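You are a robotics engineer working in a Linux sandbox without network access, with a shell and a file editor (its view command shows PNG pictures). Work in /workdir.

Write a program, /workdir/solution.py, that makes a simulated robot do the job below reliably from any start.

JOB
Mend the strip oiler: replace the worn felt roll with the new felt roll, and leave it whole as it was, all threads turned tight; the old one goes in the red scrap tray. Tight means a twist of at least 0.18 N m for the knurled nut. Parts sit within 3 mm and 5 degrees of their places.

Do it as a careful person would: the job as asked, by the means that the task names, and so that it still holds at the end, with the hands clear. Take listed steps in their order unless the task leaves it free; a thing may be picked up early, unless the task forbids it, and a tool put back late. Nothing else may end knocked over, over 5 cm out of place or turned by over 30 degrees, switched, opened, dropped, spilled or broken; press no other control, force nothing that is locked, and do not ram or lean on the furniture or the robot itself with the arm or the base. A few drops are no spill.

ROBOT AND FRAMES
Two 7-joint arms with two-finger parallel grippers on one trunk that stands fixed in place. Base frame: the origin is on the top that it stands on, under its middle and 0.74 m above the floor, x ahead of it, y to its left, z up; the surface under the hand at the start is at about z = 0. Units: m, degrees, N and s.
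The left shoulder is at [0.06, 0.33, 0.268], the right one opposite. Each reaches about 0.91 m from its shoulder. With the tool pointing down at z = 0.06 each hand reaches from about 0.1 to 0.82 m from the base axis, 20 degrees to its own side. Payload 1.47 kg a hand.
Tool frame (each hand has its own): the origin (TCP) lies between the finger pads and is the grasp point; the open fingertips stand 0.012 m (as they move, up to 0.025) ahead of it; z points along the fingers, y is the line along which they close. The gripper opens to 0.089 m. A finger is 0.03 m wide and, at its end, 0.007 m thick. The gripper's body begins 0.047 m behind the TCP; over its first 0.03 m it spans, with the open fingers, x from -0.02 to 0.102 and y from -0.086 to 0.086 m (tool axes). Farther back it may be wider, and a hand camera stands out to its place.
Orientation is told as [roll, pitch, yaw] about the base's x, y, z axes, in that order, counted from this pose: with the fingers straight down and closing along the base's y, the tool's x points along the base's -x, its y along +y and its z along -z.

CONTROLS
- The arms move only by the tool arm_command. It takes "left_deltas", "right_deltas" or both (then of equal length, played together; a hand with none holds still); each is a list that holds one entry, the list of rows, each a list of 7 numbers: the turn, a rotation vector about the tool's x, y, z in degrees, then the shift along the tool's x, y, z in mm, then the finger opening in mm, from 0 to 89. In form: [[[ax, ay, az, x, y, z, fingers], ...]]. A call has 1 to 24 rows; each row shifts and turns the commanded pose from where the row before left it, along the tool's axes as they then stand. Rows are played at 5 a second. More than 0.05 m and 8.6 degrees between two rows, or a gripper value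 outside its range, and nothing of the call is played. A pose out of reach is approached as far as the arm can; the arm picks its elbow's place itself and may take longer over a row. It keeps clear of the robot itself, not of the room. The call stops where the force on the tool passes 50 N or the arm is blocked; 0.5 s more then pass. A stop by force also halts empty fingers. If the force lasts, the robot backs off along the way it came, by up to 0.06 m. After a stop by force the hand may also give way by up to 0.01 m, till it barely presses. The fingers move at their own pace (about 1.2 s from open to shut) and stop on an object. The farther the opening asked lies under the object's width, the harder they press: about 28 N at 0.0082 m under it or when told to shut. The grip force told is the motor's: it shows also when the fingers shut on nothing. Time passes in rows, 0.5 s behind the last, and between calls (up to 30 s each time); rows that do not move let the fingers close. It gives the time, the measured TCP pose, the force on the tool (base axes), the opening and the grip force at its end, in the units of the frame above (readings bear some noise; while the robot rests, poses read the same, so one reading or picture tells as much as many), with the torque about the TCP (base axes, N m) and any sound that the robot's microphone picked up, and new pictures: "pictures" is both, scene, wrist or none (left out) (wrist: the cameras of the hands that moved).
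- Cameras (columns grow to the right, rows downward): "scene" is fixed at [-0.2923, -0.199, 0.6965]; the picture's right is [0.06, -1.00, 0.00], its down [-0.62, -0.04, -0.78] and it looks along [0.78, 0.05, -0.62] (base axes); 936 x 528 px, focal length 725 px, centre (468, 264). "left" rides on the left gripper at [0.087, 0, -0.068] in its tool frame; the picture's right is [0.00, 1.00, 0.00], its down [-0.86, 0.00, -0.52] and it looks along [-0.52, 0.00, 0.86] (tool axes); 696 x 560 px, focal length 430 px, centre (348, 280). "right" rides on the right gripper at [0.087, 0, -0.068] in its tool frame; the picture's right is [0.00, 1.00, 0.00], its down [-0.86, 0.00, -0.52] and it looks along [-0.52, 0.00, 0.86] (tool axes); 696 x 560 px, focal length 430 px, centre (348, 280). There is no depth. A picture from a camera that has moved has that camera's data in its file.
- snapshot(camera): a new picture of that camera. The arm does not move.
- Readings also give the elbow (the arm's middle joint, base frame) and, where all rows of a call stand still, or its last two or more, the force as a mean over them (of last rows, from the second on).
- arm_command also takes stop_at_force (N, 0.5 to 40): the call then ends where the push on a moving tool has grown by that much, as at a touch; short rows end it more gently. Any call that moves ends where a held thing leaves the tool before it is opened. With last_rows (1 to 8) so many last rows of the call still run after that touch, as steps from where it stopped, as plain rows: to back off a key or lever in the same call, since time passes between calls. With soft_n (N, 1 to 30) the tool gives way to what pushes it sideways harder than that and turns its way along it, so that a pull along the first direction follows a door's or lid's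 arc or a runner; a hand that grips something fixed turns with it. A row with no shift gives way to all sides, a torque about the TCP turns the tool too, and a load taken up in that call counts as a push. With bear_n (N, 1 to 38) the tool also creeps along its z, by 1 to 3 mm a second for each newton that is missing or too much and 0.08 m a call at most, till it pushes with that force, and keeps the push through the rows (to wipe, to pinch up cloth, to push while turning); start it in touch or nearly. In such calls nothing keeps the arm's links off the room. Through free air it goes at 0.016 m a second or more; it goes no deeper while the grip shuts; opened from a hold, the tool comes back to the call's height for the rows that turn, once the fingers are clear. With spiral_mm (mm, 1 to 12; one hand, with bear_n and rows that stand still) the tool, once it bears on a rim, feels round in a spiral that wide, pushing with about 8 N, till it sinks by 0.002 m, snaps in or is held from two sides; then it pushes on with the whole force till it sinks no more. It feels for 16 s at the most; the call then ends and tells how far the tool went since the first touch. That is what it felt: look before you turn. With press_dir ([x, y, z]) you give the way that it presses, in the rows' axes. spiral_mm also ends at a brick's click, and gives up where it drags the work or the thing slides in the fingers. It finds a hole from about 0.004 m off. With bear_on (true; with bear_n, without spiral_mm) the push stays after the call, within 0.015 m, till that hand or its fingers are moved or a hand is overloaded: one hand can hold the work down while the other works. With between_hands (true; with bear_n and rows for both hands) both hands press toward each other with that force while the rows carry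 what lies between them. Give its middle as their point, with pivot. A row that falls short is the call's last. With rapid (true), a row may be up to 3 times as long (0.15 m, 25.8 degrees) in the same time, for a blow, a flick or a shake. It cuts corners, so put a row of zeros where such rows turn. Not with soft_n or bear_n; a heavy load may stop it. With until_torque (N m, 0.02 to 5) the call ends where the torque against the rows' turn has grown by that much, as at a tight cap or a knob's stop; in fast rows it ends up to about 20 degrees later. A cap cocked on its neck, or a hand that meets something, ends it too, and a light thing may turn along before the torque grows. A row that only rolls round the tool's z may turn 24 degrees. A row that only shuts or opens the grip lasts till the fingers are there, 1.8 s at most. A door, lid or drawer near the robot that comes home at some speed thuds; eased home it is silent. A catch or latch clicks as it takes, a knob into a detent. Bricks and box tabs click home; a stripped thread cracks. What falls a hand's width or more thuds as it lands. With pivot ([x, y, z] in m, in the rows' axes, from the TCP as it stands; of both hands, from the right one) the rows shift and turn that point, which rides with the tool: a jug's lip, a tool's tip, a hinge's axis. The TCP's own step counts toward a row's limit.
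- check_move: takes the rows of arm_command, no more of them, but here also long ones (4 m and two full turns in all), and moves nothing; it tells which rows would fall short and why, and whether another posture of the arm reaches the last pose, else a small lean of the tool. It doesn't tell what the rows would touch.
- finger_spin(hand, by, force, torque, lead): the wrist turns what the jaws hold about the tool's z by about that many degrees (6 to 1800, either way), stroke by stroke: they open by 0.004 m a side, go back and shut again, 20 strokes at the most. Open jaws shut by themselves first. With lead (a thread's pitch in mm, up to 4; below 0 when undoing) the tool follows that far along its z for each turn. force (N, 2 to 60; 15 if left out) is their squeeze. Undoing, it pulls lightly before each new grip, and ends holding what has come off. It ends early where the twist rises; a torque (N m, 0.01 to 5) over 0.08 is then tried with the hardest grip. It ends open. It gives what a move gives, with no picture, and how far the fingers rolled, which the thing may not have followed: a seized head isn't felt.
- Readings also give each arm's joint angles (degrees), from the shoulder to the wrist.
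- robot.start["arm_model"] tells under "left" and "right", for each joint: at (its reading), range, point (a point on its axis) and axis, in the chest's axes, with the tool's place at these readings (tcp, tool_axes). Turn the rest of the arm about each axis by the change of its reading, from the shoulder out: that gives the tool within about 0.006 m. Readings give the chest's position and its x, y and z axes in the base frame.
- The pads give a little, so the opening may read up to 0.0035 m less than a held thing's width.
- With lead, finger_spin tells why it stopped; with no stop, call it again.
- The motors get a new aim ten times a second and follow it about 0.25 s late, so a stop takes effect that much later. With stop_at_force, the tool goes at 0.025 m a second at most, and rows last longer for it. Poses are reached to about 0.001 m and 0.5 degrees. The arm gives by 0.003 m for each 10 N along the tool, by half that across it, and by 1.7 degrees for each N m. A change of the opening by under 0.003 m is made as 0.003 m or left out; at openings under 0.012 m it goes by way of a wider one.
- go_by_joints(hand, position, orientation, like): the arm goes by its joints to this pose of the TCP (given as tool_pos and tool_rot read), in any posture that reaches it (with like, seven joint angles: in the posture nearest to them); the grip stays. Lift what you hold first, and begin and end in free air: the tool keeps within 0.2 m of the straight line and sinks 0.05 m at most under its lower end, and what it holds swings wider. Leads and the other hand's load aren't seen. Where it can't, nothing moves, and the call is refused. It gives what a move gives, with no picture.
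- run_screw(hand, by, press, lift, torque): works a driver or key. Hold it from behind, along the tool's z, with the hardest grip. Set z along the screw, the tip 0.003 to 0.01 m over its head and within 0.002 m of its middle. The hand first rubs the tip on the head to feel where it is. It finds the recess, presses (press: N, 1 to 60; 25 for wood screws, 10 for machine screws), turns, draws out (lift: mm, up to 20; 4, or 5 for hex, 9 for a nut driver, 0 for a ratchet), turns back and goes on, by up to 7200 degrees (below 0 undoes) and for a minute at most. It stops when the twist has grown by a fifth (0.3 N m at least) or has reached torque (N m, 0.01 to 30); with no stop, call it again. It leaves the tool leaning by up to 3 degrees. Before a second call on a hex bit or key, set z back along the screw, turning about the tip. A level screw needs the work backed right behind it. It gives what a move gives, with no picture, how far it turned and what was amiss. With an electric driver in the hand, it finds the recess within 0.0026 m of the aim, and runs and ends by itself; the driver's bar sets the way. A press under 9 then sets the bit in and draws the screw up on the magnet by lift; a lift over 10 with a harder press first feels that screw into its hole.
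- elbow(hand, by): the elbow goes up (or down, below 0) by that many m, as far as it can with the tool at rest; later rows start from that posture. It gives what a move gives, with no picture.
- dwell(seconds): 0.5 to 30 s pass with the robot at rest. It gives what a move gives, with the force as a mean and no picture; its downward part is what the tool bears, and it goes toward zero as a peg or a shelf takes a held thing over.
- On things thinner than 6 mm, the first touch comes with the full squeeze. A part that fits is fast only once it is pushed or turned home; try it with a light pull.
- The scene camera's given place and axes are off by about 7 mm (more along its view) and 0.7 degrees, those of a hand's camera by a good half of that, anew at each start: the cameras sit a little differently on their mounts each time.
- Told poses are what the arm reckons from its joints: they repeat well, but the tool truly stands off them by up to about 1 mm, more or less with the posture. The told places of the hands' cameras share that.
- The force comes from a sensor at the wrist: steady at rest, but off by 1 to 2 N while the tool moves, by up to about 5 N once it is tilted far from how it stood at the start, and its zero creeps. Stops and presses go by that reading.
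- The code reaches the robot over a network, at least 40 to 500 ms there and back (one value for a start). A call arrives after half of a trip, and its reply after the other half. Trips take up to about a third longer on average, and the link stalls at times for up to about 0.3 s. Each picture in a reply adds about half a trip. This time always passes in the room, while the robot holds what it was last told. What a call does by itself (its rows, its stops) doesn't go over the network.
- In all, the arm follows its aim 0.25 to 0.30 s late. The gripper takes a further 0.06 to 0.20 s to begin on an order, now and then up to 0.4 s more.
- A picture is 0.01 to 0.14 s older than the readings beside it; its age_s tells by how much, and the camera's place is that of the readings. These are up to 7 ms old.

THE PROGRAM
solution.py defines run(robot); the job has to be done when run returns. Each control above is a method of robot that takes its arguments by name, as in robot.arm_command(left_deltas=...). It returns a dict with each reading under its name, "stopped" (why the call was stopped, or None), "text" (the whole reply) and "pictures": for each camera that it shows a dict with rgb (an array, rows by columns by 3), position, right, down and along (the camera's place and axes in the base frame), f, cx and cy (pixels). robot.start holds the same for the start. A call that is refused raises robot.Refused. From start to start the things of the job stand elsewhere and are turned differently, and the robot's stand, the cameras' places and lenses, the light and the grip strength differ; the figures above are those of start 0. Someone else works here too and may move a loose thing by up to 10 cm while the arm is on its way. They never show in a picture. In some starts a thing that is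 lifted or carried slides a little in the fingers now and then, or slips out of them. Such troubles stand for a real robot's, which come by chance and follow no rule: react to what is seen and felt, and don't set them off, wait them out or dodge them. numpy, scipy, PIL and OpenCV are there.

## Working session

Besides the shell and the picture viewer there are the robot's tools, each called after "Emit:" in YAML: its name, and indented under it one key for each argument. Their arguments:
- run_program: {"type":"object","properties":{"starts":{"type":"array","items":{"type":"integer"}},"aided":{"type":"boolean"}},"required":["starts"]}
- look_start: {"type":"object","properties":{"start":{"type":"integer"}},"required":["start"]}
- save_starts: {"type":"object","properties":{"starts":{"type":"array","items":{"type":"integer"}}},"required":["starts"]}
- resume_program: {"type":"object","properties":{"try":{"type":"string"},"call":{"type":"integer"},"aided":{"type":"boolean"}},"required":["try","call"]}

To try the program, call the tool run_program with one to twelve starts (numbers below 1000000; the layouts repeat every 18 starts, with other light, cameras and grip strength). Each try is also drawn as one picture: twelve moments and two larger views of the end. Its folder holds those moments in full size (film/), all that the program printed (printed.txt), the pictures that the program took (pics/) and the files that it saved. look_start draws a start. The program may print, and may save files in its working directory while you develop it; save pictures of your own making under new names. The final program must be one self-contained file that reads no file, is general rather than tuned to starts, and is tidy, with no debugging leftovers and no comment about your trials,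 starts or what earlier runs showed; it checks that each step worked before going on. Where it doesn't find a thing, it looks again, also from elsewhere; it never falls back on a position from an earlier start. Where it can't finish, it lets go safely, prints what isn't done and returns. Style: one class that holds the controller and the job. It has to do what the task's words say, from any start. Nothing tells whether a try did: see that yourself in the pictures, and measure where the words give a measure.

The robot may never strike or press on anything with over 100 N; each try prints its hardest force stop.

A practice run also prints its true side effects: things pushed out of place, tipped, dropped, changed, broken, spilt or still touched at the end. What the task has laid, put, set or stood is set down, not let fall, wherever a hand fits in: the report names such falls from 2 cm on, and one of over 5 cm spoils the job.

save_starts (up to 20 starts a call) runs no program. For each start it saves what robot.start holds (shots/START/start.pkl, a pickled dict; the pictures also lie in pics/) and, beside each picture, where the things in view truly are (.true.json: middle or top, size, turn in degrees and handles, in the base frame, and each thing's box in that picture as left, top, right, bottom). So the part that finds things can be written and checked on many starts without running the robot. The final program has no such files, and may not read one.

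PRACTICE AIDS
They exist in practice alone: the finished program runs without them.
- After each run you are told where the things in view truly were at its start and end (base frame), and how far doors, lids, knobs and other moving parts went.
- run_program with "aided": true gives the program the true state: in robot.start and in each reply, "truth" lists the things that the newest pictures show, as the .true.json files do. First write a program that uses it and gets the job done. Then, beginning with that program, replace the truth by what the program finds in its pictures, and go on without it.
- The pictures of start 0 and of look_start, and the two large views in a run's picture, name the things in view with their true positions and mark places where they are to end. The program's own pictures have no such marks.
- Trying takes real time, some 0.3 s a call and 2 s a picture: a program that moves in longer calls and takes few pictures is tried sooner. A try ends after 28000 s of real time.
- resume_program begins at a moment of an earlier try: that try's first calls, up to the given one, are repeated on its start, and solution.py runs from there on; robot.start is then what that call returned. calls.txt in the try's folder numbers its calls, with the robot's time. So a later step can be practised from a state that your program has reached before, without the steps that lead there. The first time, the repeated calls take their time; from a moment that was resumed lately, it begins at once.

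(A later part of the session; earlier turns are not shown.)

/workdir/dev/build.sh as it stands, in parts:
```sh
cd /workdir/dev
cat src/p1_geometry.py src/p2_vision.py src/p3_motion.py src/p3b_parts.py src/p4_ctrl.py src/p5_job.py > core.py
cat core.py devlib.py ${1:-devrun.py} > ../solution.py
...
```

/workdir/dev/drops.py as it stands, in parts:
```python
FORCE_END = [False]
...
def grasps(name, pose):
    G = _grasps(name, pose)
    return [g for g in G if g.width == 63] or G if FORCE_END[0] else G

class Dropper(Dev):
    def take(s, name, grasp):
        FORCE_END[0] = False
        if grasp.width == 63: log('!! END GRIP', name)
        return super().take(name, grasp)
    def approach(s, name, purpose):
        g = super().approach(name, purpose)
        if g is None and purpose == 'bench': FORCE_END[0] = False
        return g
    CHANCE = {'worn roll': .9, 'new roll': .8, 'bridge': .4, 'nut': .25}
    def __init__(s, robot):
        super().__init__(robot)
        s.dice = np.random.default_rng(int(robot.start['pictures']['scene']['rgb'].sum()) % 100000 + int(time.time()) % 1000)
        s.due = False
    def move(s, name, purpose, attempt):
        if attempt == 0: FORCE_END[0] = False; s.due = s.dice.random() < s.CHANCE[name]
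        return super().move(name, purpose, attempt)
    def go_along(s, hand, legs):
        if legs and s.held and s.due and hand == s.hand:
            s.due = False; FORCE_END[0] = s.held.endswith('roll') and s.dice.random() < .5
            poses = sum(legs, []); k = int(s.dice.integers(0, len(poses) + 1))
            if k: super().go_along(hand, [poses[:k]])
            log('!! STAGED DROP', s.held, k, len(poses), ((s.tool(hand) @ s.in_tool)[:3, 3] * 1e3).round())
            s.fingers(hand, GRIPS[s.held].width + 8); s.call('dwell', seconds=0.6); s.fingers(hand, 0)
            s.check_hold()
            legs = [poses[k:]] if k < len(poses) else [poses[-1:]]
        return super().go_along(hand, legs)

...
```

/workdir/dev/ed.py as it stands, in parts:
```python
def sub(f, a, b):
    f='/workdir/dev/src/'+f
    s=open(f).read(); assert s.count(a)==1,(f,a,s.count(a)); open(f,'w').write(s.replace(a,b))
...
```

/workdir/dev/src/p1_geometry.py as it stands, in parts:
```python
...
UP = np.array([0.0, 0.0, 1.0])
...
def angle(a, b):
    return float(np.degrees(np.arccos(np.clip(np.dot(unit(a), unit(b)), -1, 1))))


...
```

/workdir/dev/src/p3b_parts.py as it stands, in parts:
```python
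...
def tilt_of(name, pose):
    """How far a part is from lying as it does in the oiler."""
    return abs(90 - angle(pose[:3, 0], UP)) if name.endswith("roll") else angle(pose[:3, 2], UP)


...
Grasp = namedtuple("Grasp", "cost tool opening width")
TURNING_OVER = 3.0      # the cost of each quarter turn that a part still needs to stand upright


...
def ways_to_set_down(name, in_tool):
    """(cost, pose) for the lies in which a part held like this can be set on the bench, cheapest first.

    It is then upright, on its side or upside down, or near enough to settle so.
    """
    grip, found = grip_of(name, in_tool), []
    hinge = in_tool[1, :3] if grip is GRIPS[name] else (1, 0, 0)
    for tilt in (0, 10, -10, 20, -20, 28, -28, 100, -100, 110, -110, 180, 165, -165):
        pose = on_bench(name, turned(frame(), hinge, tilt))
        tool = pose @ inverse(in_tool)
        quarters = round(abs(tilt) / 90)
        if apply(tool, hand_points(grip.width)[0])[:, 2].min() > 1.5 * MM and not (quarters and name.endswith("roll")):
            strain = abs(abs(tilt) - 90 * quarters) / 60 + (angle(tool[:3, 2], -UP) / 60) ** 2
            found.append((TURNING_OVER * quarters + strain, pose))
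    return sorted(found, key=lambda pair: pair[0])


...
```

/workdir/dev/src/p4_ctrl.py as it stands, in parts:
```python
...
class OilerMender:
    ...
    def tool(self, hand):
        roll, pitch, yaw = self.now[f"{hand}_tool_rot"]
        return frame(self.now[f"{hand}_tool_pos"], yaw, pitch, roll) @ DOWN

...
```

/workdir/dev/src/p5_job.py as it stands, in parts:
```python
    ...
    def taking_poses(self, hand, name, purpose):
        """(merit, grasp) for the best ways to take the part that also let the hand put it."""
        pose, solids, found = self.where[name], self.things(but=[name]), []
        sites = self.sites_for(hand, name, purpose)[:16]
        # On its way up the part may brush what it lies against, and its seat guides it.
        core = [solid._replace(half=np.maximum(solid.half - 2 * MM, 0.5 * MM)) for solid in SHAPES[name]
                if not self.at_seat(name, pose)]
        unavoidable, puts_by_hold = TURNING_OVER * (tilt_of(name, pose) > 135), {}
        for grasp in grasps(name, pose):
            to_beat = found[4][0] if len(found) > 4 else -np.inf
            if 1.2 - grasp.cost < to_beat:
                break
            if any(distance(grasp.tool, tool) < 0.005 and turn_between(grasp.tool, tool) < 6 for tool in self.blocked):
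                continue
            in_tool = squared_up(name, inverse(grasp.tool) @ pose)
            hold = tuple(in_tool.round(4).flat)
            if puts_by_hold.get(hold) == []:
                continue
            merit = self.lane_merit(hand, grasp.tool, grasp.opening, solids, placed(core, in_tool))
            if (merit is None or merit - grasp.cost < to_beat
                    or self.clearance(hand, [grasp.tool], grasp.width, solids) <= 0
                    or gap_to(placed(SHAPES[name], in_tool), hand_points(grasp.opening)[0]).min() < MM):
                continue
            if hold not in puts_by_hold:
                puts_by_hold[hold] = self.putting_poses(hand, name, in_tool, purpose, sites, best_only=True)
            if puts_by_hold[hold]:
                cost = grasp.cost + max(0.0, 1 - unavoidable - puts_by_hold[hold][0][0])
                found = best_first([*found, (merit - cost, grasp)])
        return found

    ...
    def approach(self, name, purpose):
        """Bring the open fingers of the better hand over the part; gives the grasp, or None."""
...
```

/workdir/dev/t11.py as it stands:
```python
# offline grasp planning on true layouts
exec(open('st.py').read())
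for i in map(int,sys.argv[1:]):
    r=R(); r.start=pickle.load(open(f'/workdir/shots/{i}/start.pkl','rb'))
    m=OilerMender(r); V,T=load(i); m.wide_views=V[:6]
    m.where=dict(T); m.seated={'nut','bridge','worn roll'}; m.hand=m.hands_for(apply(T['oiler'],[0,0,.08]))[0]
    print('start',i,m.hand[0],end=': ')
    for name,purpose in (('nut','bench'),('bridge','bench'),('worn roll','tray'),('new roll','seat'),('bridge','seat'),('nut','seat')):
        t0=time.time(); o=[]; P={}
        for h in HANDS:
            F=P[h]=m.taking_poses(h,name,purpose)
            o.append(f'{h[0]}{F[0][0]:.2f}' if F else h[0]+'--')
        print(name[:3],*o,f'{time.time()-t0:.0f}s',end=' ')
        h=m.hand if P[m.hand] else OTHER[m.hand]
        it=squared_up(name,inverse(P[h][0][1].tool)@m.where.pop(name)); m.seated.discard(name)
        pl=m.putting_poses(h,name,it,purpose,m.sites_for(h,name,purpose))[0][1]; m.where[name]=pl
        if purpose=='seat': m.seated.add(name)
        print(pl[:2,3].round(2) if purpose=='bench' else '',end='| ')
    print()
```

```bash
cd /workdir/dev; python3 - <<'EOF'
from ed import *
sub('p3b_parts.py','(angle(tool[:3, 2], -UP) / 60) ** 2','(angle(tool[:3, 2], -UP) / 55) ** 3')
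EOF
sh build.sh; (timeout 560 python3 t28.py 1 8 > o1.txt 2>&1 & timeout 560 python3 t11.py $(seq 0 17) > o2.txt 2>&1; wait); cat o1.txt; cut -c1-200 o2.txt
```

```text
8 bridge [0.26 0.04] room 50: r 99->28 m-0.19 lean 20/51 13s | 
9 nut [0.14 0.15] room 70: l 90->28 m-1.86 lean 25/62 19s | 
5 nut [ 0.31 -0.29] room 52: r 180->180 m-1.80 lean 0/0 35s | r 180->180 m-1.64 lean 0/0 28s | r 180->180 m-1.64 lean 0/0 27s | r 180->180 m-1.64 lean 0/0 27s | 
13 nut [ 0.48 -0.26] room 61: r 90->28 m0.33 lean 32/30 25s | 
8 nut [ 0.31 -0.  ] room 47: r 90->28 m0.33 lean 32/30 29s | 
9 nut [0.16 0.19] room 90: l 180->110 m-1.84 lean 10/60 28s | l 90->28 m0.33 lean 32/30 33s | 
7 nut [ 0.28 -0.08] room 24: r 90->28 m-1.03 lean 13/52 28s | 
6 nut [0.21 0.02] room 8: r 90->28 m-0.83 lean 13/52 26s | 
start 0 r: nut r1.15 l1.15 1s [ 0.34 -0.27]| bri r1.30 l1.30 1s [ 0.34 -0.43]| wor r1.30 l0.78 3s | new r1.07 l1.30 1s | bri r1.30 l-0.06 1s | nut r1.30 l1.11 0s | 
start 1 l: nut r1.15 l1.15 1s [0.35 0.26]| bri r1.25 l1.30 1s [0.45 0.38]| wor r1.28 l1.30 0s | new r0.04 l0.05 12s | bri r-0.11 l1.30 1s | nut r1.13 l1.30 0s | 
start 2 l: nut r1.15 l1.15 1s [0.6  0.21]| bri r1.24 l1.30 1s [0.36 0.21]| wor r1.28 l1.30 0s | new r0.93 l1.05 2s | bri r1.24 l1.30 0s | nut r0.12 l1.30 2s | 
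start 3 r: nut r1.15 l1.15 1s [ 0.33 -0.16]| bri r1.30 l1.21 1s [ 0.21 -0.06]| wor r1.30 l1.24 0s | new r0.31 l0.17 13s | bri r1.30 l1.30 0s | nut r1.30 l1.30 0s | 
start 4 r: nut r1.15 l1.10 1s [ 0.42 -0.29]| bri r1.30 l1.30 1s [ 0.54 -0.39]| wor r1.28 l0.80 4s | new r1.30 l1.22 1s | bri r1.30 l-- 1s | nut r1.30 l0.63 1s | 
start 5 r: nut r1.15 l1.00 1s [ 0.49 -0.29]| bri r1.30 l1.29 1s [ 0.63 -0.35]| wor r1.30 l-0.60 5s | new r1.30 l1.30 0s | bri r1.30 l-- 1s | nut r1.30 l0.17 2s | 
start 6 r: nut r1.15 l1.15 1s [ 0.45 -0.15]| bri r1.30 l1.30 1s [ 0.63 -0.31]| wor r1.30 l1.02 1s | new r0.99 l1.21 1s | bri r1.30 l-- 1s | nut r1.30 l1.24 0s | 
start 7 r: nut r1.15 l1.04 1s [ 0.35 -0.27]| bri r1.30 l1.30 1s [ 0.37 -0.43]| wor r1.30 l-- 4s | new r0.91 l0.94 5s | bri r1.30 l-- 2s | nut r1.30 l1.08 0s | 
start 8 r: nut r1.15 l1.00 2s [ 0.35 -0.24]| bri r1.30 l1.29 1s [ 0.35 -0.42]| wor r1.30 l0.84 3s | new r1.30 l1.30 0s | bri r1.30 l-- 2s | nut r1.30 l1.19 0s | 
start 9 l: nut r1.15 l1.15 1s [0.31 0.19]| bri r1.30 l1.30 1s [0.37 0.33]| wor r1.19 l1.30 1s | new r0.87 l0.78 8s | bri r0.69 l1.30 1s | nut r1.30 l1.30 0s | 
start 10 r: nut r1.15 l1.15 1s [0.44 0.13]| bri r1.30 l1.30 1s [ 0.28 -0.15]| wor r1.30 l1.30 0s | new r1.10 l1.30 1s | bri r1.29 l1.30 0s | nut r1.30 l1.30 0s | 
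start 11 r: nut r1.15 l1.12 1s [ 0.38 -0.3 ]| bri r1.30 l1.30 1s [ 0.5 -0.4]| wor r1.30 l0.78 3s | new r1.22 l1.30 0s | bri r1.30 l-- 1s | nut r1.30 l0.65 1s | 
start 12 r: nut r1.15 l1.15 1s [ 0.42 -0.26]| bri r1.30 l1.30 1s [ 0.58 -0.44]| wor r1.30 l0.72 3s | new r0.96 l0.79 3s | bri r1.30 l-- 1s | nut r1.30 l1.03 1s | 
start 13 r: nut r1.15 l1.15 1s [ 0.44 -0.18]| bri r1.30 l1.30 1s [ 0.55 -0.36]| wor r1.30 l1.30 0s | new r1.30 l1.22 0s | bri r1.30 l-- 1s | nut r1.30 l1.21 0s | 
start 14 r: nut r1.15 l1.15 1s [ 0.14 -0.03]| bri r1.30 l1.30 1s [ 0.32 -0.45]| wor r1.30 l1.04 1s | new r1.11 l1.30 1s | bri r1.30 l-0.41 2s | nut r1.30 l1.30 0s | 
start 15 l: nut r1.15 l1.15 1s [0.52 0.22]| bri r1.19 l1.30 1s [0.64 0.3 ]| wor r1.22 l1.30 0s | new r0.03 l0.08 11s | bri r-- l1.30 1s | nut r0.61 l1.30 1s | 
start 16 r: nut r1.15 l1.09 1s [ 0.43 -0.27]| bri r1.30 l1.30 1s [ 0.31 -0.49]| wor r1.30 l-- 4s | new r1.06 l1.11 1s | bri r1.30 l-- 1s | nut r1.30 l0.67 1s | 
start 17 r: nut r1.15 l0.95 2s [ 0.53 -0.28]| bri r1.30 l1.24 1s [ 0.59 -0.42]| wor r1.30 l0.20 4s | new r0.73 l0.72 9s | bri r1.30 l-- 1s | nut r1.30 l0.15 2s | 
```

```bash
cd /workdir/dev; python3 - <<'EOF'
from ed import *
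sub('p3b_parts.py','TURNING_OVER = 3.0      # the cost of each quarter turn that a part still needs to stand upright\n','LIE_COSTS = (0, 3, 12)      # of leaving a part upright, on its side and upside down\n')
sub('p3b_parts.py','TURNING_OVER * quarters + strain','LIE_COSTS[quarters] + strain')
sub('p5_job.py','TURNING_OVER * (tilt_of(name, pose) > 135)','LIE_COSTS[tilt_of(name, pose) > 135]')
s=open('drops.py').read()
s=s.replace("{'worn roll': .9, 'new roll': .8, 'bridge': .4, 'nut': .25}","{'worn roll': .15, 'new roll': .4, 'bridge': .5, 'nut': .9}").replace("g.width == 63","g.width > 45").replace("grasp.width == 63","grasp.width > 45").replace("s.held.endswith('roll') and s.dice.random() < .5","s.held != 'nut' and s.dice.random() < .6").replace("        if g is None and purpose == 'bench': FORCE_END[0] = False\n","        if g is None and purpose == 'bench' and FORCE_END[0]: FORCE_END[0] = False; return s.approach(name, purpose)\n")
open('drops.py','w').write(s)
EOF
sh build.sh drops.py; rm -rf src_028; cp -r src src_028
```

```text
(no output)
```

Emit:
run_program:
  starts: [2,12,14,27,3,5,7,10,15,22]
  aided: true

```text
start 2: the program ran to its end; ended at 1194 s after 521 calls; force stops 0; side effects: none; picture: runs/028_start2/film.png
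truly, at the start (base frame, m): new felt roll middle [0.494, 0.131, 0.018], turned -116.0 degrees; oiler bridge middle [0.52, 0.051, 0.114], turned -168.0 degrees; knurled nut middle [0.471, 0.041, 0.108], turned -168.0 degrees; worn felt roll middle [0.52, 0.051, 0.069], turned -168.0 degrees; scrap top [0.297, 0.009, 0.004], turned -173.0 degrees; leaflet middle [0.621, -0.143, 0.133], turned -168.0 degrees; red scrap tray middle [0.297, 0.009, 0.015], turned -173.0 degrees
truly, at the end (base frame, m): new felt roll middle [0.52, 0.051, 0.069], turned -168.0 degrees; oiler bridge middle [0.52, 0.051, 0.114], turned -168.0 degrees; knurled nut middle [0.471, 0.041, 0.108], turned -93.0 degrees; worn felt roll middle [0.297, 0.01, 0.022], turned -173.0 degrees; scrap top [0.297, 0.009, 0.004], turned -173.0 degrees
Trouble: the nut slipped out of the fingers.
Trouble: the new roll slipped out of the fingers.
Trouble: the bridge slipped out of the fingers.
Trouble: the nut slipped out of the fingers.
The oiler is mended.

start 12: the program ran to its end; ended at 1247 s after 526 calls; force stops 0; side effects: none; picture: runs/028_start12/film.png
truly, at the start (base frame, m): new felt roll middle [0.174, 0.101, 0.018], turned -53.0 degrees; oiler bridge middle [0.303, -0.136, 0.114], turned -53.0 degrees; knurled nut middle [0.333, -0.176, 0.108], turned -53.0 degrees; worn felt roll middle [0.303, -0.136, 0.069], turned -53.0 degrees; scrap top [0.359, -0.392, 0.004], turned -26.0 degrees; leaflet middle [0.51, -0.065, 0.133], turned -57.0 degrees; red scrap tray middle [0.359, -0.392, 0.015], turned -26.0 degrees; roll rest middle [0.154, 0.027, 0.017], turned -53.0 degrees
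truly, at the end (base frame, m): new felt roll middle [0.303, -0.137, 0.069], turned 127.0 degrees; oiler bridge middle [0.303, -0.136, 0.114], turned -53.0 degrees; knurled nut middle [0.333, -0.176, 0.108], turned 94.0 degrees; worn felt roll middle [0.359, -0.393, 0.022], turned -26.0 degrees; scrap top [0.36, -0.392, 0.004], turned -26.0 degrees; red scrap tray middle [0.36, -0.392, 0.015], turned -26.0 degrees
Trouble: the nut slipped out of the fingers.
Trouble: the bridge slipped out of the fingers.
Trouble: the bridge slipped out of the fingers.
Trouble: the nut slipped out of the fingers.
The oiler is mended.

start 14: the program ran to its end; ended at 1894 s after 830 calls; force stops 0; side effects: so nut was dropped, not set down; so new was dropped, not set down; so bridge was dropped, not set down; picture: runs/028_start14/film.png
truly, at the start (base frame, m): new felt roll middle [0.194, -0.146, 0.018], turned 122.0 degrees; oiler bridge middle [0.34, -0.092, 0.114], turned -58.0 degrees; knurled nut middle [0.367, -0.134, 0.108], turned -58.0 degrees; worn felt roll middle [0.34, -0.092, 0.069], turned -58.0 degrees; scrap top [0.416, -0.286, 0.004], turned -61.0 degrees; leaflet middle [0.527, -0.05, 0.133], turned -53.0 degrees; red scrap tray middle [0.416, -0.286, 0.015], turned -61.0 degrees; roll rest middle [0.205, 0.083, 0.017], turned -58.0 degrees
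truly, at the end (base frame, m): new felt roll middle [0.341, -0.093, 0.069], turned 122.0 degrees; oiler bridge middle [0.34, -0.092, 0.114], turned -58.0 degrees; knurled nut middle [0.367, -0.134, 0.108], turned -33.0 degrees; worn felt roll middle [0.417, -0.286, 0.022], turned -61.0 degrees; scrap top [0.416, -0.286, 0.004], turned -61.0 degrees; red scrap tray middle [0.416, -0.286, 0.015], turned -61.0 degrees
Trouble: the bridge slipped out of the fingers.
Trouble: neither hand can get at the bridge.
Trouble: the left hand fell short (stopped in row 1 (left hand): the arm was blocked (hand on the other arm); the commanded pose is now the measured one).
Trouble: the new roll slipped out of the fingers.
Trouble: the nut slipped out of the fingers.
Trouble: the nut is not to be seen.
The oiler is mended.

start 27: the program ran to its end; ended at 969 s after 417 calls; force stops 0; side effects: none; picture: runs/028_start27/film.png
truly, at the start (base frame, m): new felt roll middle [0.206, 0.055, 0.018], turned 90.0 degrees; oiler bridge middle [0.33, 0.05, 0.114], turned -143.0 degrees; knurled nut middle [0.29, 0.02, 0.108], turned -143.0 degrees; worn felt roll middle [0.33, 0.05, 0.069], turned -143.0 degrees; scrap top [0.111, -0.117, 0.004], turned -165.0 degrees; leaflet middle [0.54, -0.041, 0.133], turned -141.0 degrees; roll rest middle [0.494, 0.198, 0.017], turned -143.0 degrees; red scrap tray middle [0.111, -0.117, 0.015], turned -165.0 degrees
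truly, at the end (base frame, m): new felt roll middle [0.331, 0.05, 0.069], turned 37.0 degrees; oiler bridge middle [0.33, 0.05, 0.114], turned -143.0 degrees; knurled nut middle [0.29, 0.02, 0.108], turned 68.0 degrees; worn felt roll middle [0.112, -0.116, 0.022], turned 15.0 degrees; scrap top [0.111, -0.117, 0.004], turned -165.0 degrees
Trouble: the new roll slipped out of the fingers.
Trouble: the new roll slipped out of the fingers.
Trouble: the bridge slipped out of the fingers.
Trouble: the nut slipped out of the fingers.
Trouble: the fingers missed the nut.
The oiler is mended.

start 3: the program ran to its end; ended at 1314 s after 569 calls; force stops 0; side effects: none; picture: runs/028_start3/film.png
truly, at the start (base frame, m): new felt roll middle [0.499, -0.205, 0.018], turned -16.0 degrees; oiler bridge middle [0.508, -0.084, 0.114], turned 176.0 degrees; knurled nut middle [0.458, -0.08, 0.108], turned 176.0 degrees; worn felt roll middle [0.508, -0.084, 0.069], turned 176.0 degrees; scrap top [0.41, 0.032, 0.004], turned -145.0 degrees; red scrap tray middle [0.41, 0.032, 0.015], turned -145.0 degrees; leaflet middle [0.603, -0.333, 0.133], turned 176.0 degrees
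truly, at the end (base frame, m): new felt roll middle [0.508, -0.084, 0.069], turned 176.0 degrees; oiler bridge middle [0.508, -0.084, 0.114], turned 176.0 degrees; knurled nut middle [0.458, -0.08, 0.108], turned -111.0 degrees; worn felt roll middle [0.408, 0.036, 0.022], turned 36.0 degrees; scrap top [0.405, 0.041, 0.004], turned -143.0 degrees
Trouble: the nut slipped out of the fingers.
Trouble: the new roll slipped out of the fingers.
Trouble: the bridge slipped out of the fingers.
Trouble: the nut slipped out of the fingers.
The oiler is mended.

start 5: the program ran to its end; ended at 1185 s after 530 calls; force stops 0; side effects: none; picture: runs/028_start5/film.png
truly, at the start (base frame, m): new felt roll middle [0.235, 0.011, 0.018], turned -98.0 degrees; oiler bridge middle [0.351, -0.175, 0.114], turned -41.0 degrees; knurled nut middle [0.389, -0.207, 0.108], turned -41.0 degrees; worn felt roll middle [0.351, -0.175, 0.069], turned -41.0 degrees; scrap top [0.392, -0.408, 0.004], turned -53.0 degrees; leaflet middle [0.491, 0.011, 0.133], turned -42.0 degrees; red scrap tray middle [0.392, -0.408, 0.015], turned -53.0 degrees; roll rest middle [0.171, -0.047, 0.017], turned -41.0 degrees
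truly, at the end (base frame, m): new felt roll middle [0.351, -0.175, 0.069], turned -41.0 degrees; oiler bridge middle [0.351, -0.175, 0.114], turned -40.0 degrees; knurled nut middle [0.389, -0.207, 0.108], turned -126.0 degrees; worn felt roll middle [0.39, -0.41, 0.022], turned -113.0 degrees; scrap top [0.391, -0.409, 0.004], turned -53.0 degrees; red scrap tray middle [0.391, -0.409, 0.015], turned -53.0 degrees
Trouble: the nut slipped out of the fingers.
Trouble: the nut slipped out of the fingers.
The oiler is mended.

start 7: the program ran to its end; ended at 1156 s after 428 calls; force stops 0; side effects: none; picture: runs/028_start7/film.png
truly, at the start (base frame, m): new felt roll middle [0.338, -0.008, 0.018], turned 23.0 degrees; oiler bridge middle [0.393, -0.134, 0.114], turned -33.0 degrees; knurled nut middle [0.435, -0.161, 0.108], turned -33.0 degrees; worn felt roll middle [0.393, -0.134, 0.069], turned -33.0 degrees; scrap top [0.581, -0.327, 0.004], turned -14.0 degrees; leaflet middle [0.542, 0.061, 0.133], turned -33.0 degrees; red scrap tray middle [0.581, -0.327, 0.015], turned -14.0 degrees; roll rest middle [0.198, -0.032, 0.017], turned -33.0 degrees
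truly, at the end (base frame, m): new felt roll middle [0.393, -0.135, 0.069], turned 147.0 degrees; oiler bridge middle [0.394, -0.135, 0.114], turned -33.0 degrees; knurled nut middle [0.435, -0.161, 0.108], turned -41.0 degrees; worn felt roll middle [0.582, -0.328, 0.022], turned -105.0 degrees; scrap top [0.583, -0.328, 0.004], turned -14.0 degrees
Trouble: the nut slipped out of the fingers.
Trouble: the nut slipped out of the fingers.
The oiler is mended.

start 10: the program ran to its end; ended at 1445 s after 597 calls; force stops 0; side effects: so nut was dropped, not set down; so bridge was dropped, not set down; picture: runs/028_start10/film.png
truly, at the start (base frame, m): new felt roll middle [0.579, 0.092, 0.018], turned -86.0 degrees; oiler bridge middle [0.517, -0.008, 0.114], turned -175.0 degrees; knurled nut middle [0.467, -0.013, 0.108], turned -175.0 degrees; worn felt roll middle [0.517, -0.008, 0.069], turned -175.0 degrees; leaflet middle [0.616, -0.163, 0.133], turned -166.0 degrees; red scrap tray middle [0.234, 0.019, 0.015], turned -176.0 degrees
truly, at the end (base frame, m): new felt roll middle [0.517, -0.008, 0.069], turned -174.0 degrees; oiler bridge middle [0.517, -0.009, 0.114], turned -175.0 degrees; knurled nut middle [0.467, -0.013, 0.108], turned 134.0 degrees; worn felt roll middle [0.235, 0.017, 0.022], turned -176.0 degrees; scrap top [0.234, 0.018, 0.004], turned -176.0 degrees
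Trouble: the nut slipped out of the fingers.
Trouble: the bridge slipped out of the fingers.
Trouble: the nut slipped out of the fingers.
Trouble: the nut seems to have moved.
The oiler is mended.

start 15: the program ran to its end; ended at 1098 s after 474 calls; force stops 0; side effects: none; picture: runs/028_start15/film.png
truly, at the start (base frame, m): new felt roll middle [0.612, 0.018, 0.018], turned -166.0 degrees; oiler bridge middle [0.521, 0.078, 0.114], turned -167.0 degrees; knurled nut middle [0.472, 0.067, 0.108], turned -167.0 degrees; worn felt roll middle [0.521, 0.078, 0.069], turned -167.0 degrees; scrap top [0.331, 0.159, 0.004], turned 163.0 degrees; leaflet middle [0.565, -0.124, 0.133], turned -166.0 degrees; red scrap tray middle [0.331, 0.159, 0.015], turned 163.0 degrees
truly, at the end (base frame, m): new felt roll middle [0.521, 0.079, 0.069], turned 13.0 degrees; oiler bridge middle [0.521, 0.079, 0.114], turned -167.0 degrees; knurled nut middle [0.472, 0.067, 0.108], turned -85.0 degrees; worn felt roll middle [0.332, 0.159, 0.022], turned 43.0 degrees; scrap top [0.331, 0.159, 0.004], turned 163.0 degrees
Trouble: the nut slipped out of the fingers.
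Trouble: the new roll seems to have moved.
Trouble: the nut slipped out of the fingers.
The oiler is mended.

start 22: the program ran to its end; ended at 1448 s after 665 calls; force stops 0; side effects: none; picture: runs/028_start22/film.png
truly, at the start (base frame, m): new felt roll middle [0.27, -0.017, 0.018], turned 102.0 degrees; oiler bridge middle [0.28, -0.171, 0.114], turned -51.0 degrees; knurled nut middle [0.312, -0.21, 0.108], turned -51.0 degrees; worn felt roll middle [0.28, -0.171, 0.069], turned -51.0 degrees; scrap top [0.296, -0.376, 0.004], turned -48.0 degrees; leaflet middle [0.465, -0.021, 0.133], turned -51.0 degrees; red scrap tray middle [0.296, -0.376, 0.015], turned -48.0 degrees; roll rest middle [0.126, -0.013, 0.017], turned -51.0 degrees
truly, at the end (base frame, m): new felt roll middle [0.281, -0.172, 0.069], turned 129.0 degrees; oiler bridge middle [0.28, -0.171, 0.114], turned -51.0 degrees; knurled nut middle [0.312, -0.21, 0.108], turned -159.0 degrees; worn felt roll middle [0.296, -0.376, 0.022], turned -48.0 degrees; scrap top [0.297, -0.376, 0.004], turned -48.0 degrees; red scrap tray middle [0.297, -0.376, 0.015], turned -48.0 degrees
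Trouble: the nut slipped out of the fingers.
Trouble: the new roll slipped out of the fingers.
Trouble: the new roll slipped out of the fingers.
Trouble: the bridge slipped out of the fingers.
Trouble: the nut slipped out of the fingers.
Trouble: the nut slipped out of the fingers.
The oiler is mended.
```

```bash
cd /workdir; ls; ls dev dev/src; wc -l dev/src/*; cat dev/build.sh; grep -l "hardest press\|leant" runs/028*/log.txt; ls runs | tail -15
```

```text
__pycache__
dev
pics
runs
shots
solution.py
start0
view
dev:
base.py
build.sh
cal0.npy
col.pkl
collect.py
core.py
devlib.py
devrun.py
drops.py
e1.py
e2.py
e3.py
e4.py
e5.py
e6.py
ed.py
exp.py
mont.py
mont2.py
o1.txt
o2.txt
off.py
q.pkl
slips.py
src
src_021
src_023
src_024
src_025
src_027
src_028
st.py
sum.sh
t1.py
t10.py
t11.py
t12.py
t13.py
t14.py
t15.py
t16.py
t17.py
t18.py
t19.py
t2.py
t20.py
t21.py
t22.py
t23.py
t24.py
t25.py
t26.py
t27.py
t28.py
t3.py
t4.py
t5.py
t6.py
t7.py
t8.py
t9.py
tile.py
util.py
v1.py
v2.py

dev/src:
p1_geometry.py
p2_vision.py
p3_motion.py
p3b_parts.py
p4_ctrl.py
p5_job.py
p6_run.py
  318 dev/src/p1_geometry.py
  283 dev/src/p2_vision.py
   71 dev/src/p3_motion.py
  135 dev/src/p3b_parts.py
  439 dev/src/p4_ctrl.py
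  334 dev/src/p5_job.py
    4 dev/src/p6_run.py
 1584 total
cd /workdir/dev
cat src/p1_geometry.py src/p2_vision.py src/p3_motion.py src/p3b_parts.py src/p4_ctrl.py src/p5_job.py > core.py
cat core.py devlib.py ${1:-devrun.py} > ../solution.py
python -m py_compile ../solution.py
runs/028_start14/log.txt
027_start16
027_start17
027_start2
027_start27
027_start4
028_start10
028_start12
028_start14
028_start15
028_start2
028_start22
028_start27
028_start3
028_start5
028_start7
```

```bash
cd /workdir; cat dev/src/p1_geometry.py
```

```text
"""Mend the strip oiler: change its felt roll and close it up again.

Every thing of the job is modelled as a few blocks and rods. The same models serve to find the
things in the hand cameras' pictures and to keep the hands clear of them.
"""
from collections import namedtuple
from functools import lru_cache
from itertools import product

import cv2
import numpy as np
from scipy.optimize import least_squares
from scipy.spatial.transform import Rotation

MM = 1e-3
UP = np.array([0.0, 0.0, 1.0])


# ---------------------------------------------------------------------------------------------
# Poses (4 x 4 matrices; metres and degrees)
# ---------------------------------------------------------------------------------------------

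def frame(at=(0, 0, 0), yaw=0.0, pitch=0.0, roll=0.0):
    pose = np.eye(4)
    pose[:3, :3] = Rotation.from_euler("xyz", [roll, pitch, yaw], degrees=True).as_matrix()
    pose[:3, 3] = at
    return pose


def nudge(shift, rotvec):
    pose = np.eye(4)
    pose[:3, :3] = cv2.Rodrigues(np.array(rotvec, float))[0]
    pose[:3, 3] = shift
    return pose


def turned(pose, axis, degrees):
    """The pose turned about an axis (in base axes) through its own origin."""
    result = pose.copy()
    result[:3, :3] = cv2.Rodrigues(np.radians(degrees) * unit(np.array(axis, float)))[0] @ pose[:3, :3]
    return result


def inverse(pose):
    back = np.eye(4)
    back[:3, :3] = pose[:3, :3].T
    back[:3, 3] = -pose[:3, :3].T @ pose[:3, 3]
    return back


def apply(pose, points):
    return np.asarray(points) @ pose[:3, :3].T + pose[:3, 3]


def shifted(pose, by):
    moved = pose.copy()
    moved[:3, 3] += by
    return moved


def unit(vectors):
    return vectors / np.maximum(np.linalg.norm(vectors, axis=-1, keepdims=True), 1e-12)


def angle(a, b):
    return float(np.degrees(np.arccos(np.clip(np.dot(unit(a), unit(b)), -1, 1))))


def distance(a, b):
    return float(np.linalg.norm(a[:3, 3] - b[:3, 3]))


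def turn_between(a, b):
    return float(np.degrees(Rotation.from_matrix(a[:3, :3].T @ b[:3, :3]).magnitude()))


def yaw_of(pose):
    return float(np.degrees(np.arctan2(pose[1, 0], pose[0, 0])))


DOWN = np.diag([-1.0, 1.0, -1.0, 1.0])


def hanging(at, yaw):
    """Tool pose with the fingers straight down and the camera looking toward yaw."""
    return frame(at, yaw) @ DOWN


# ---------------------------------------------------------------------------------------------
# Shapes (given in mm)
# ---------------------------------------------------------------------------------------------

Solid = namedtuple("Solid", "paint round pose half")


def block(paint, x, y, z):
    low, high = np.sort(np.array([x, y, z], float), axis=1).T * MM
    return Solid(paint, False, frame((low + high) / 2), (high - low) / 2)


def rod(paint, radius, span, at=(0, 0), lying=False):
    """A cylinder along z through (x, y) = at, or lying along x through (y, z) = at."""
    middle = sum(span) / 2
    centre = (middle, *at) if lying else (*at, middle)
    half = np.array([radius, radius, abs(span[1] - span[0]) / 2]) * MM
    return Solid(paint, True, frame(np.array(centre) * MM, pitch=90 if lying else 0), half)


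def placed(shape, pose):
    return [solid._replace(pose=pose @ solid.pose) for solid in shape]


def roll_shape(felt):
    return [rod(felt, 18, (-27, 27), lying=True), rod(felt, 15.7, (-30, 30), lying=True),
            *[rod("warm", 11.8, (30 * a, 31.8 * a), lying=True) for a in (-1, 1)],
            rod("steel", 4.8, (-42, 42), lying=True)]


# The oiler's own axes: x along the bridge toward the stud, z up from the bench.
OILER = [block("green", (-90, 90), (-50, 50), (0, 12)),
         block("white", (-40, 40), (-46, -30), (12, 12.4)),
         rod("trim", 18, (-29.5, 29.5), (0, 33), lying=True),
         rod("steel", 4, (90, 108), (-50, 0)),
         rod("steel", 4, (90, 114), (50, 0)),
         *[rod("steel", 6, (12, 18), (78 * a, 38 * b)) for a in (-1, 1) for b in (-1, 1)],
         *[block("green", (33 * a, 60 * a), (-22, 22), (12, 64)) for a in (-1, 1)],
         *[block("green", (43.5 * a, 60 * a), (-22, 22), (64, 90)) for a in (-1, 1)],
         *[block("green", (33 * a, 43.5 * a), (5.3 * b, 22 * b), (64, 90))
           for a in (-1, 1) for b in (-1, 1)]]
BRIDGE = [block("warm", (-62, 62), (-20, 20), (-5, 5)), rod("warm", 14, (5, 43))]
NUT = [rod("warm", 12.8, (-3, 8)), rod("warm", 8, (-8, -3))]
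TRAY = [block("red", (-75, 75), (-55, 55), (0, 4)),
        *[block("red", (70 * a, 75 * a), (-55, 55), (0, 30)) for a in (-1, 1)],
        *[block("red", (-75, 75), (50 * a, 55 * a), (0, 30)) for a in (-1, 1)]]
REST = [block("brown", (-55, 55), (-30, 30), (0, 6)),
        *[block("brown", (32 * a, 44 * a), (-16, 16), (6, 34)) for a in (-1, 1)]]
LEAFLET = [*placed([block("paper", (-210, 210), (0, 3), (0, 305))], frame((0, -0.0965, 0), roll=-30)),
           block("paper", (-210, 210), (-94, 96), (0, 3)),
           *placed([block("trim", (-125, 125), (3, 90), (60, 200))], frame((0, -0.0965, 0), roll=-30))]
TRUNK = [rod("robot", 58, (0, 120)), rod("robot", 28, (120, 900), (-20, 0)),
         block("robot", (-120, 50), (-35, 35), (50, 120)),
         *[rod("robot", 65, (0, 330), (60, 330 * a)) for a in (-1, 1)]]

SEATS = {"bridge": frame((0, 0, 0.095)), "nut": frame((0.05, 0, 0.108)),
         "new roll": frame((0, 0, 0.069)), "worn roll": frame((0, 0, 0.069))}
SHAPES = {"oiler": OILER, "bridge": BRIDGE, "nut": NUT, "tray": TRAY, "rest": REST,
          "leaflet": LEAFLET, "new roll": roll_shape("white"), "worn roll": roll_shape("dark"),
          "whole oiler": OILER + placed(BRIDGE, SEATS["bridge"]) + placed(NUT, SEATS["nut"])}


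def gap_to(solids, points):
    """Signed distance from each point to the nearest of the solids."""
    gap = np.full(points.shape[:-1], np.inf)
    for solid in solids:
        local = np.abs(apply(inverse(solid.pose), points))
        if solid.round:
            local = np.stack([np.hypot(local[..., 0], local[..., 1]), local[..., 2]], -1)
        beyond = local - (solid.half[1:] if solid.round else solid.half)
        gap = np.minimum(gap, np.linalg.norm(np.maximum(beyond, 0), axis=-1)
                         + np.minimum(beyond.max(-1), 0))
    return gap


def ray_entry(solid, eye, points):
    """How far along each ray from eye (0) to a point (1) it enters the solid; inf for a miss."""
    back = inverse(solid.pose)
    start = apply(back, eye)
    way = apply(back, points) - start
    way = np.where(np.abs(way) < 1e-12, 1e-12, way)
    a, b = (-solid.half - start) / way, (solid.half - start) / way
    near, far = np.minimum(a, b).max(1), np.maximum(a, b).min(1)
    if solid.round:
        square = (way[:, :2] ** 2).sum(1)
        middle = -(way[:, :2] @ start[:2]) / square
        spread = middle ** 2 - (start[:2] @ start[:2] - solid.half[0] ** 2) / square
        near = np.where(spread > 0, np.maximum(near, middle - np.sqrt(np.abs(spread))), np.inf)
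        far = np.minimum(far, middle + np.sqrt(np.abs(spread)))
    return np.where((near < far) & (far > 0), near, np.inf)


def in_sight(solids, eye, points, slack=0.0):
    """Which points none of the solids hides from eye; slack is a share of the ray's length."""
    seen = np.ones(len(points), bool)
    for solid in solids:
        seen &= ray_entry(solid, eye, points) > 1 - slack
    return seen


def outline(solid, eye, spacing):
    """Points on the solid's outline as seen from eye, and the outline's direction at each."""
    x, y, z = local = apply(inverse(solid.pose), eye)
    half = solid.half
    points, ways = [np.zeros((0, 3))], [np.zeros((0, 3))]

    def add_line(through, axis):
        count = int(2 * half[axis] / spacing)
        way = np.eye(3)[axis]
        places = (np.arange(count) - (count - 1) / 2) * spacing
        points.append(through + places[:, None] * way)
        ways.append(np.tile(way, (count, 1)))

    if solid.round:
        radius = half[0]
        bearings = np.linspace(0, 2 * np.pi, max(12, int(2 * np.pi * radius / spacing)), endpoint=False)
        ring = np.stack([np.cos(bearings), np.sin(bearings), 0 * bearings], 1)
        for end in (-1, 1):
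            rim = ring[(ring @ local > radius) != (end * z > half[2])]
            points.append(rim * radius + end * half[2] * UP)
            ways.append(np.cross(UP, rim))
        if np.hypot(x, y) > radius:
            for side in (-1, 1):
                bearing = np.arctan2(y, x) + side * np.arccos(radius / np.hypot(x, y))
                add_line(radius * np.array([np.cos(bearing), np.sin(bearing), 0]), 2)
    else:
        for axis, sign_a, sign_b in product(range(3), (-1, 1), (-1, 1)):
            a, b = (axis + 1) % 3, (axis + 2) % 3
            if (sign_a * local[a] > half[a]) != (sign_b * local[b] > half[b]):
                corner = np.zeros(3)
                corner[[a, b]] = sign_a * half[a], sign_b * half[b]
                add_line(corner, axis)
    return apply(solid.pose, np.vstack(points)), np.vstack(ways) @ solid.pose[:3, :3].T


def skin(solids, spacing):
    """Points spread over the solids' surfaces, with their outward normals."""
    points, normals = [], []
    for solid in solids:
        ticks = [np.linspace(-1, 1, max(2, int(np.ceil(2 * half / spacing)) + 1)) for half in solid.half]
        cube = np.array(list(product(*ticks)))
        cube = cube[np.abs(cube).max(1) > 0.999]
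        normal = np.where(np.abs(cube) > 0.999, cube, 0)
        if solid.round:
            cube[:, :2] = unit(cube[:, :2]) * np.abs(cube[:, :2]).max(1, keepdims=True)
            normal[:, :2] = cube[:, :2] * np.any(normal[:, :2], axis=1, keepdims=True)
        points.append(apply(solid.pose, cube * solid.half))
        normals.append(unit(normal) @ solid.pose[:3, :3].T)
    return np.vstack(points), np.vstack(normals)


# ---------------------------------------------------------------------------------------------
# The robot's own shape and reach
# ---------------------------------------------------------------------------------------------

SHOULDERS = {"left": np.array([0.06, 0.33, 0.268]), "right": np.array([0.06, -0.33, 0.268])}
UPPER_ARM, FOREARM, WRIST_BACK, WRIST_ASIDE = 0.298, 0.351, 0.247, 0.076
CAMERA_AT, CAMERA_ALONG = np.array([0.087, 0, -0.068]), np.array([-0.5175, 0, 0.8557])


def fingertip(opening):
    """How far the fingertips stand ahead of the TCP at this opening (both in mm)."""
    return float(np.sqrt(55 ** 2 - (opening / 2 - 9) ** 2)) - 30


def hand_shape(opening):
    """The fingers, gripper body and camera in the tool's frame at this opening (mm)."""
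    tip, pad = fingertip(opening), opening / 2
    shape = [block("robot", (-22, 22), (-52, 52), (-47, -80)),
             block("robot", (-32, 32), (-50, 50), (-80, -150)),
             block("robot", (-56, -30), (-20, 20), (-80, -126)),
             block("robot", (30, 116), (-17, 17), (-72, -104)),
             block("robot", (76, 104), (-17, 17), (-54, -72)),
             rod("robot", 42, (-150, -290))]
    knuckle = 72 + (opening - 46) / 3
    for side in (-1, 1):
        def span(inner, outer):
            return side * inner, side * outer
        shape += [block("robot", (-16, 16), span(pad, pad + 7.5), (tip, tip - 40)),
                  block("robot", (-8, 8), span(pad, pad + 15), (tip - 11, tip - 40)),
                  block("robot", (-16, 16), span(pad + 1, pad + 21), (tip - 40, tip - 62)),
                  block("robot", (-8, 8), span(pad + 1, pad + 37), (tip - 54, tip - 70)),
                  block("robot", (-8, 8), span(50, knuckle), (tip - 66, tip - 90))]
    return shape


def arm_posture(hand, tool):
    """Wrist and elbow places with the elbow up, and the wrist's distance from the shoulder."""
    shoulder, along = SHOULDERS[hand], tool[:3, 2]
    wrist = tool[:3, 3] - WRIST_BACK * along
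    outward = (wrist - shoulder) * [1, 1, 0]
    wrist = wrist - WRIST_ASIDE * unit(outward - (outward @ along) * along)
    span = float(np.linalg.norm(wrist - shoulder))
    toward = (wrist - shoulder) / span
    ahead = (span ** 2 + UPPER_ARM ** 2 - FOREARM ** 2) / (2 * span)
    rise = np.sqrt(max(UPPER_ARM ** 2 - ahead ** 2, 0))
    aloft = unit(np.cross(toward, np.cross(UP, outward)))
    return wrist, shoulder + ahead * toward + rise * aloft, span


def bearing_of(hand, point):
    x, y, _ = point - SHOULDERS[hand]
    return float(np.degrees(np.arctan2(y, x)))


def heading_and_lean(tool):
    """Split a tool's orientation into its yaw and its lean (a rotation vector after the yaw)."""
    x, y, z, w = Rotation.from_matrix((tool @ DOWN)[:3, :3]).as_quat()
    yaw = float(np.degrees(2 * np.arctan2(z, w)))
    return yaw, Rotation.from_matrix((frame(yaw=-yaw) @ tool @ DOWN)[:3, :3]).as_rotvec()


def wrist_turn(hand, tool):
    """The tool's yaw counted from the arm's bearing; the last joint ends near 0 and 360."""
    return (heading_and_lean(tool)[0] - bearing_of(hand, tool[:3, 3])) % 360


def reach_ease(hand, tool):
    """1 where the arm reaches this pose with room to spare, 0 at its limits, below 0 beyond."""
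    wrist, elbow, span = arm_posture(hand, tool)
    # The hand has to stay bent down from the forearm's line, or the wrist turns over.
    under_forearm = np.cross(np.cross(UP, wrist - SHOULDERS[hand]), wrist - elbow)
    bend = 90 - angle(tool[:3, 2], under_forearm)
    return min(1.0, (span - 0.15) / 0.06, (0.625 - span) / 0.10, (bend - 15) / 18)


def ease_of(hand, tool):
    """Like reach_ease, with the last joint's range counted too."""
    turn = wrist_turn(hand, tool)
    return min(reach_ease(hand, tool), (min(turn, 360 - turn) - 12) / 40)
```

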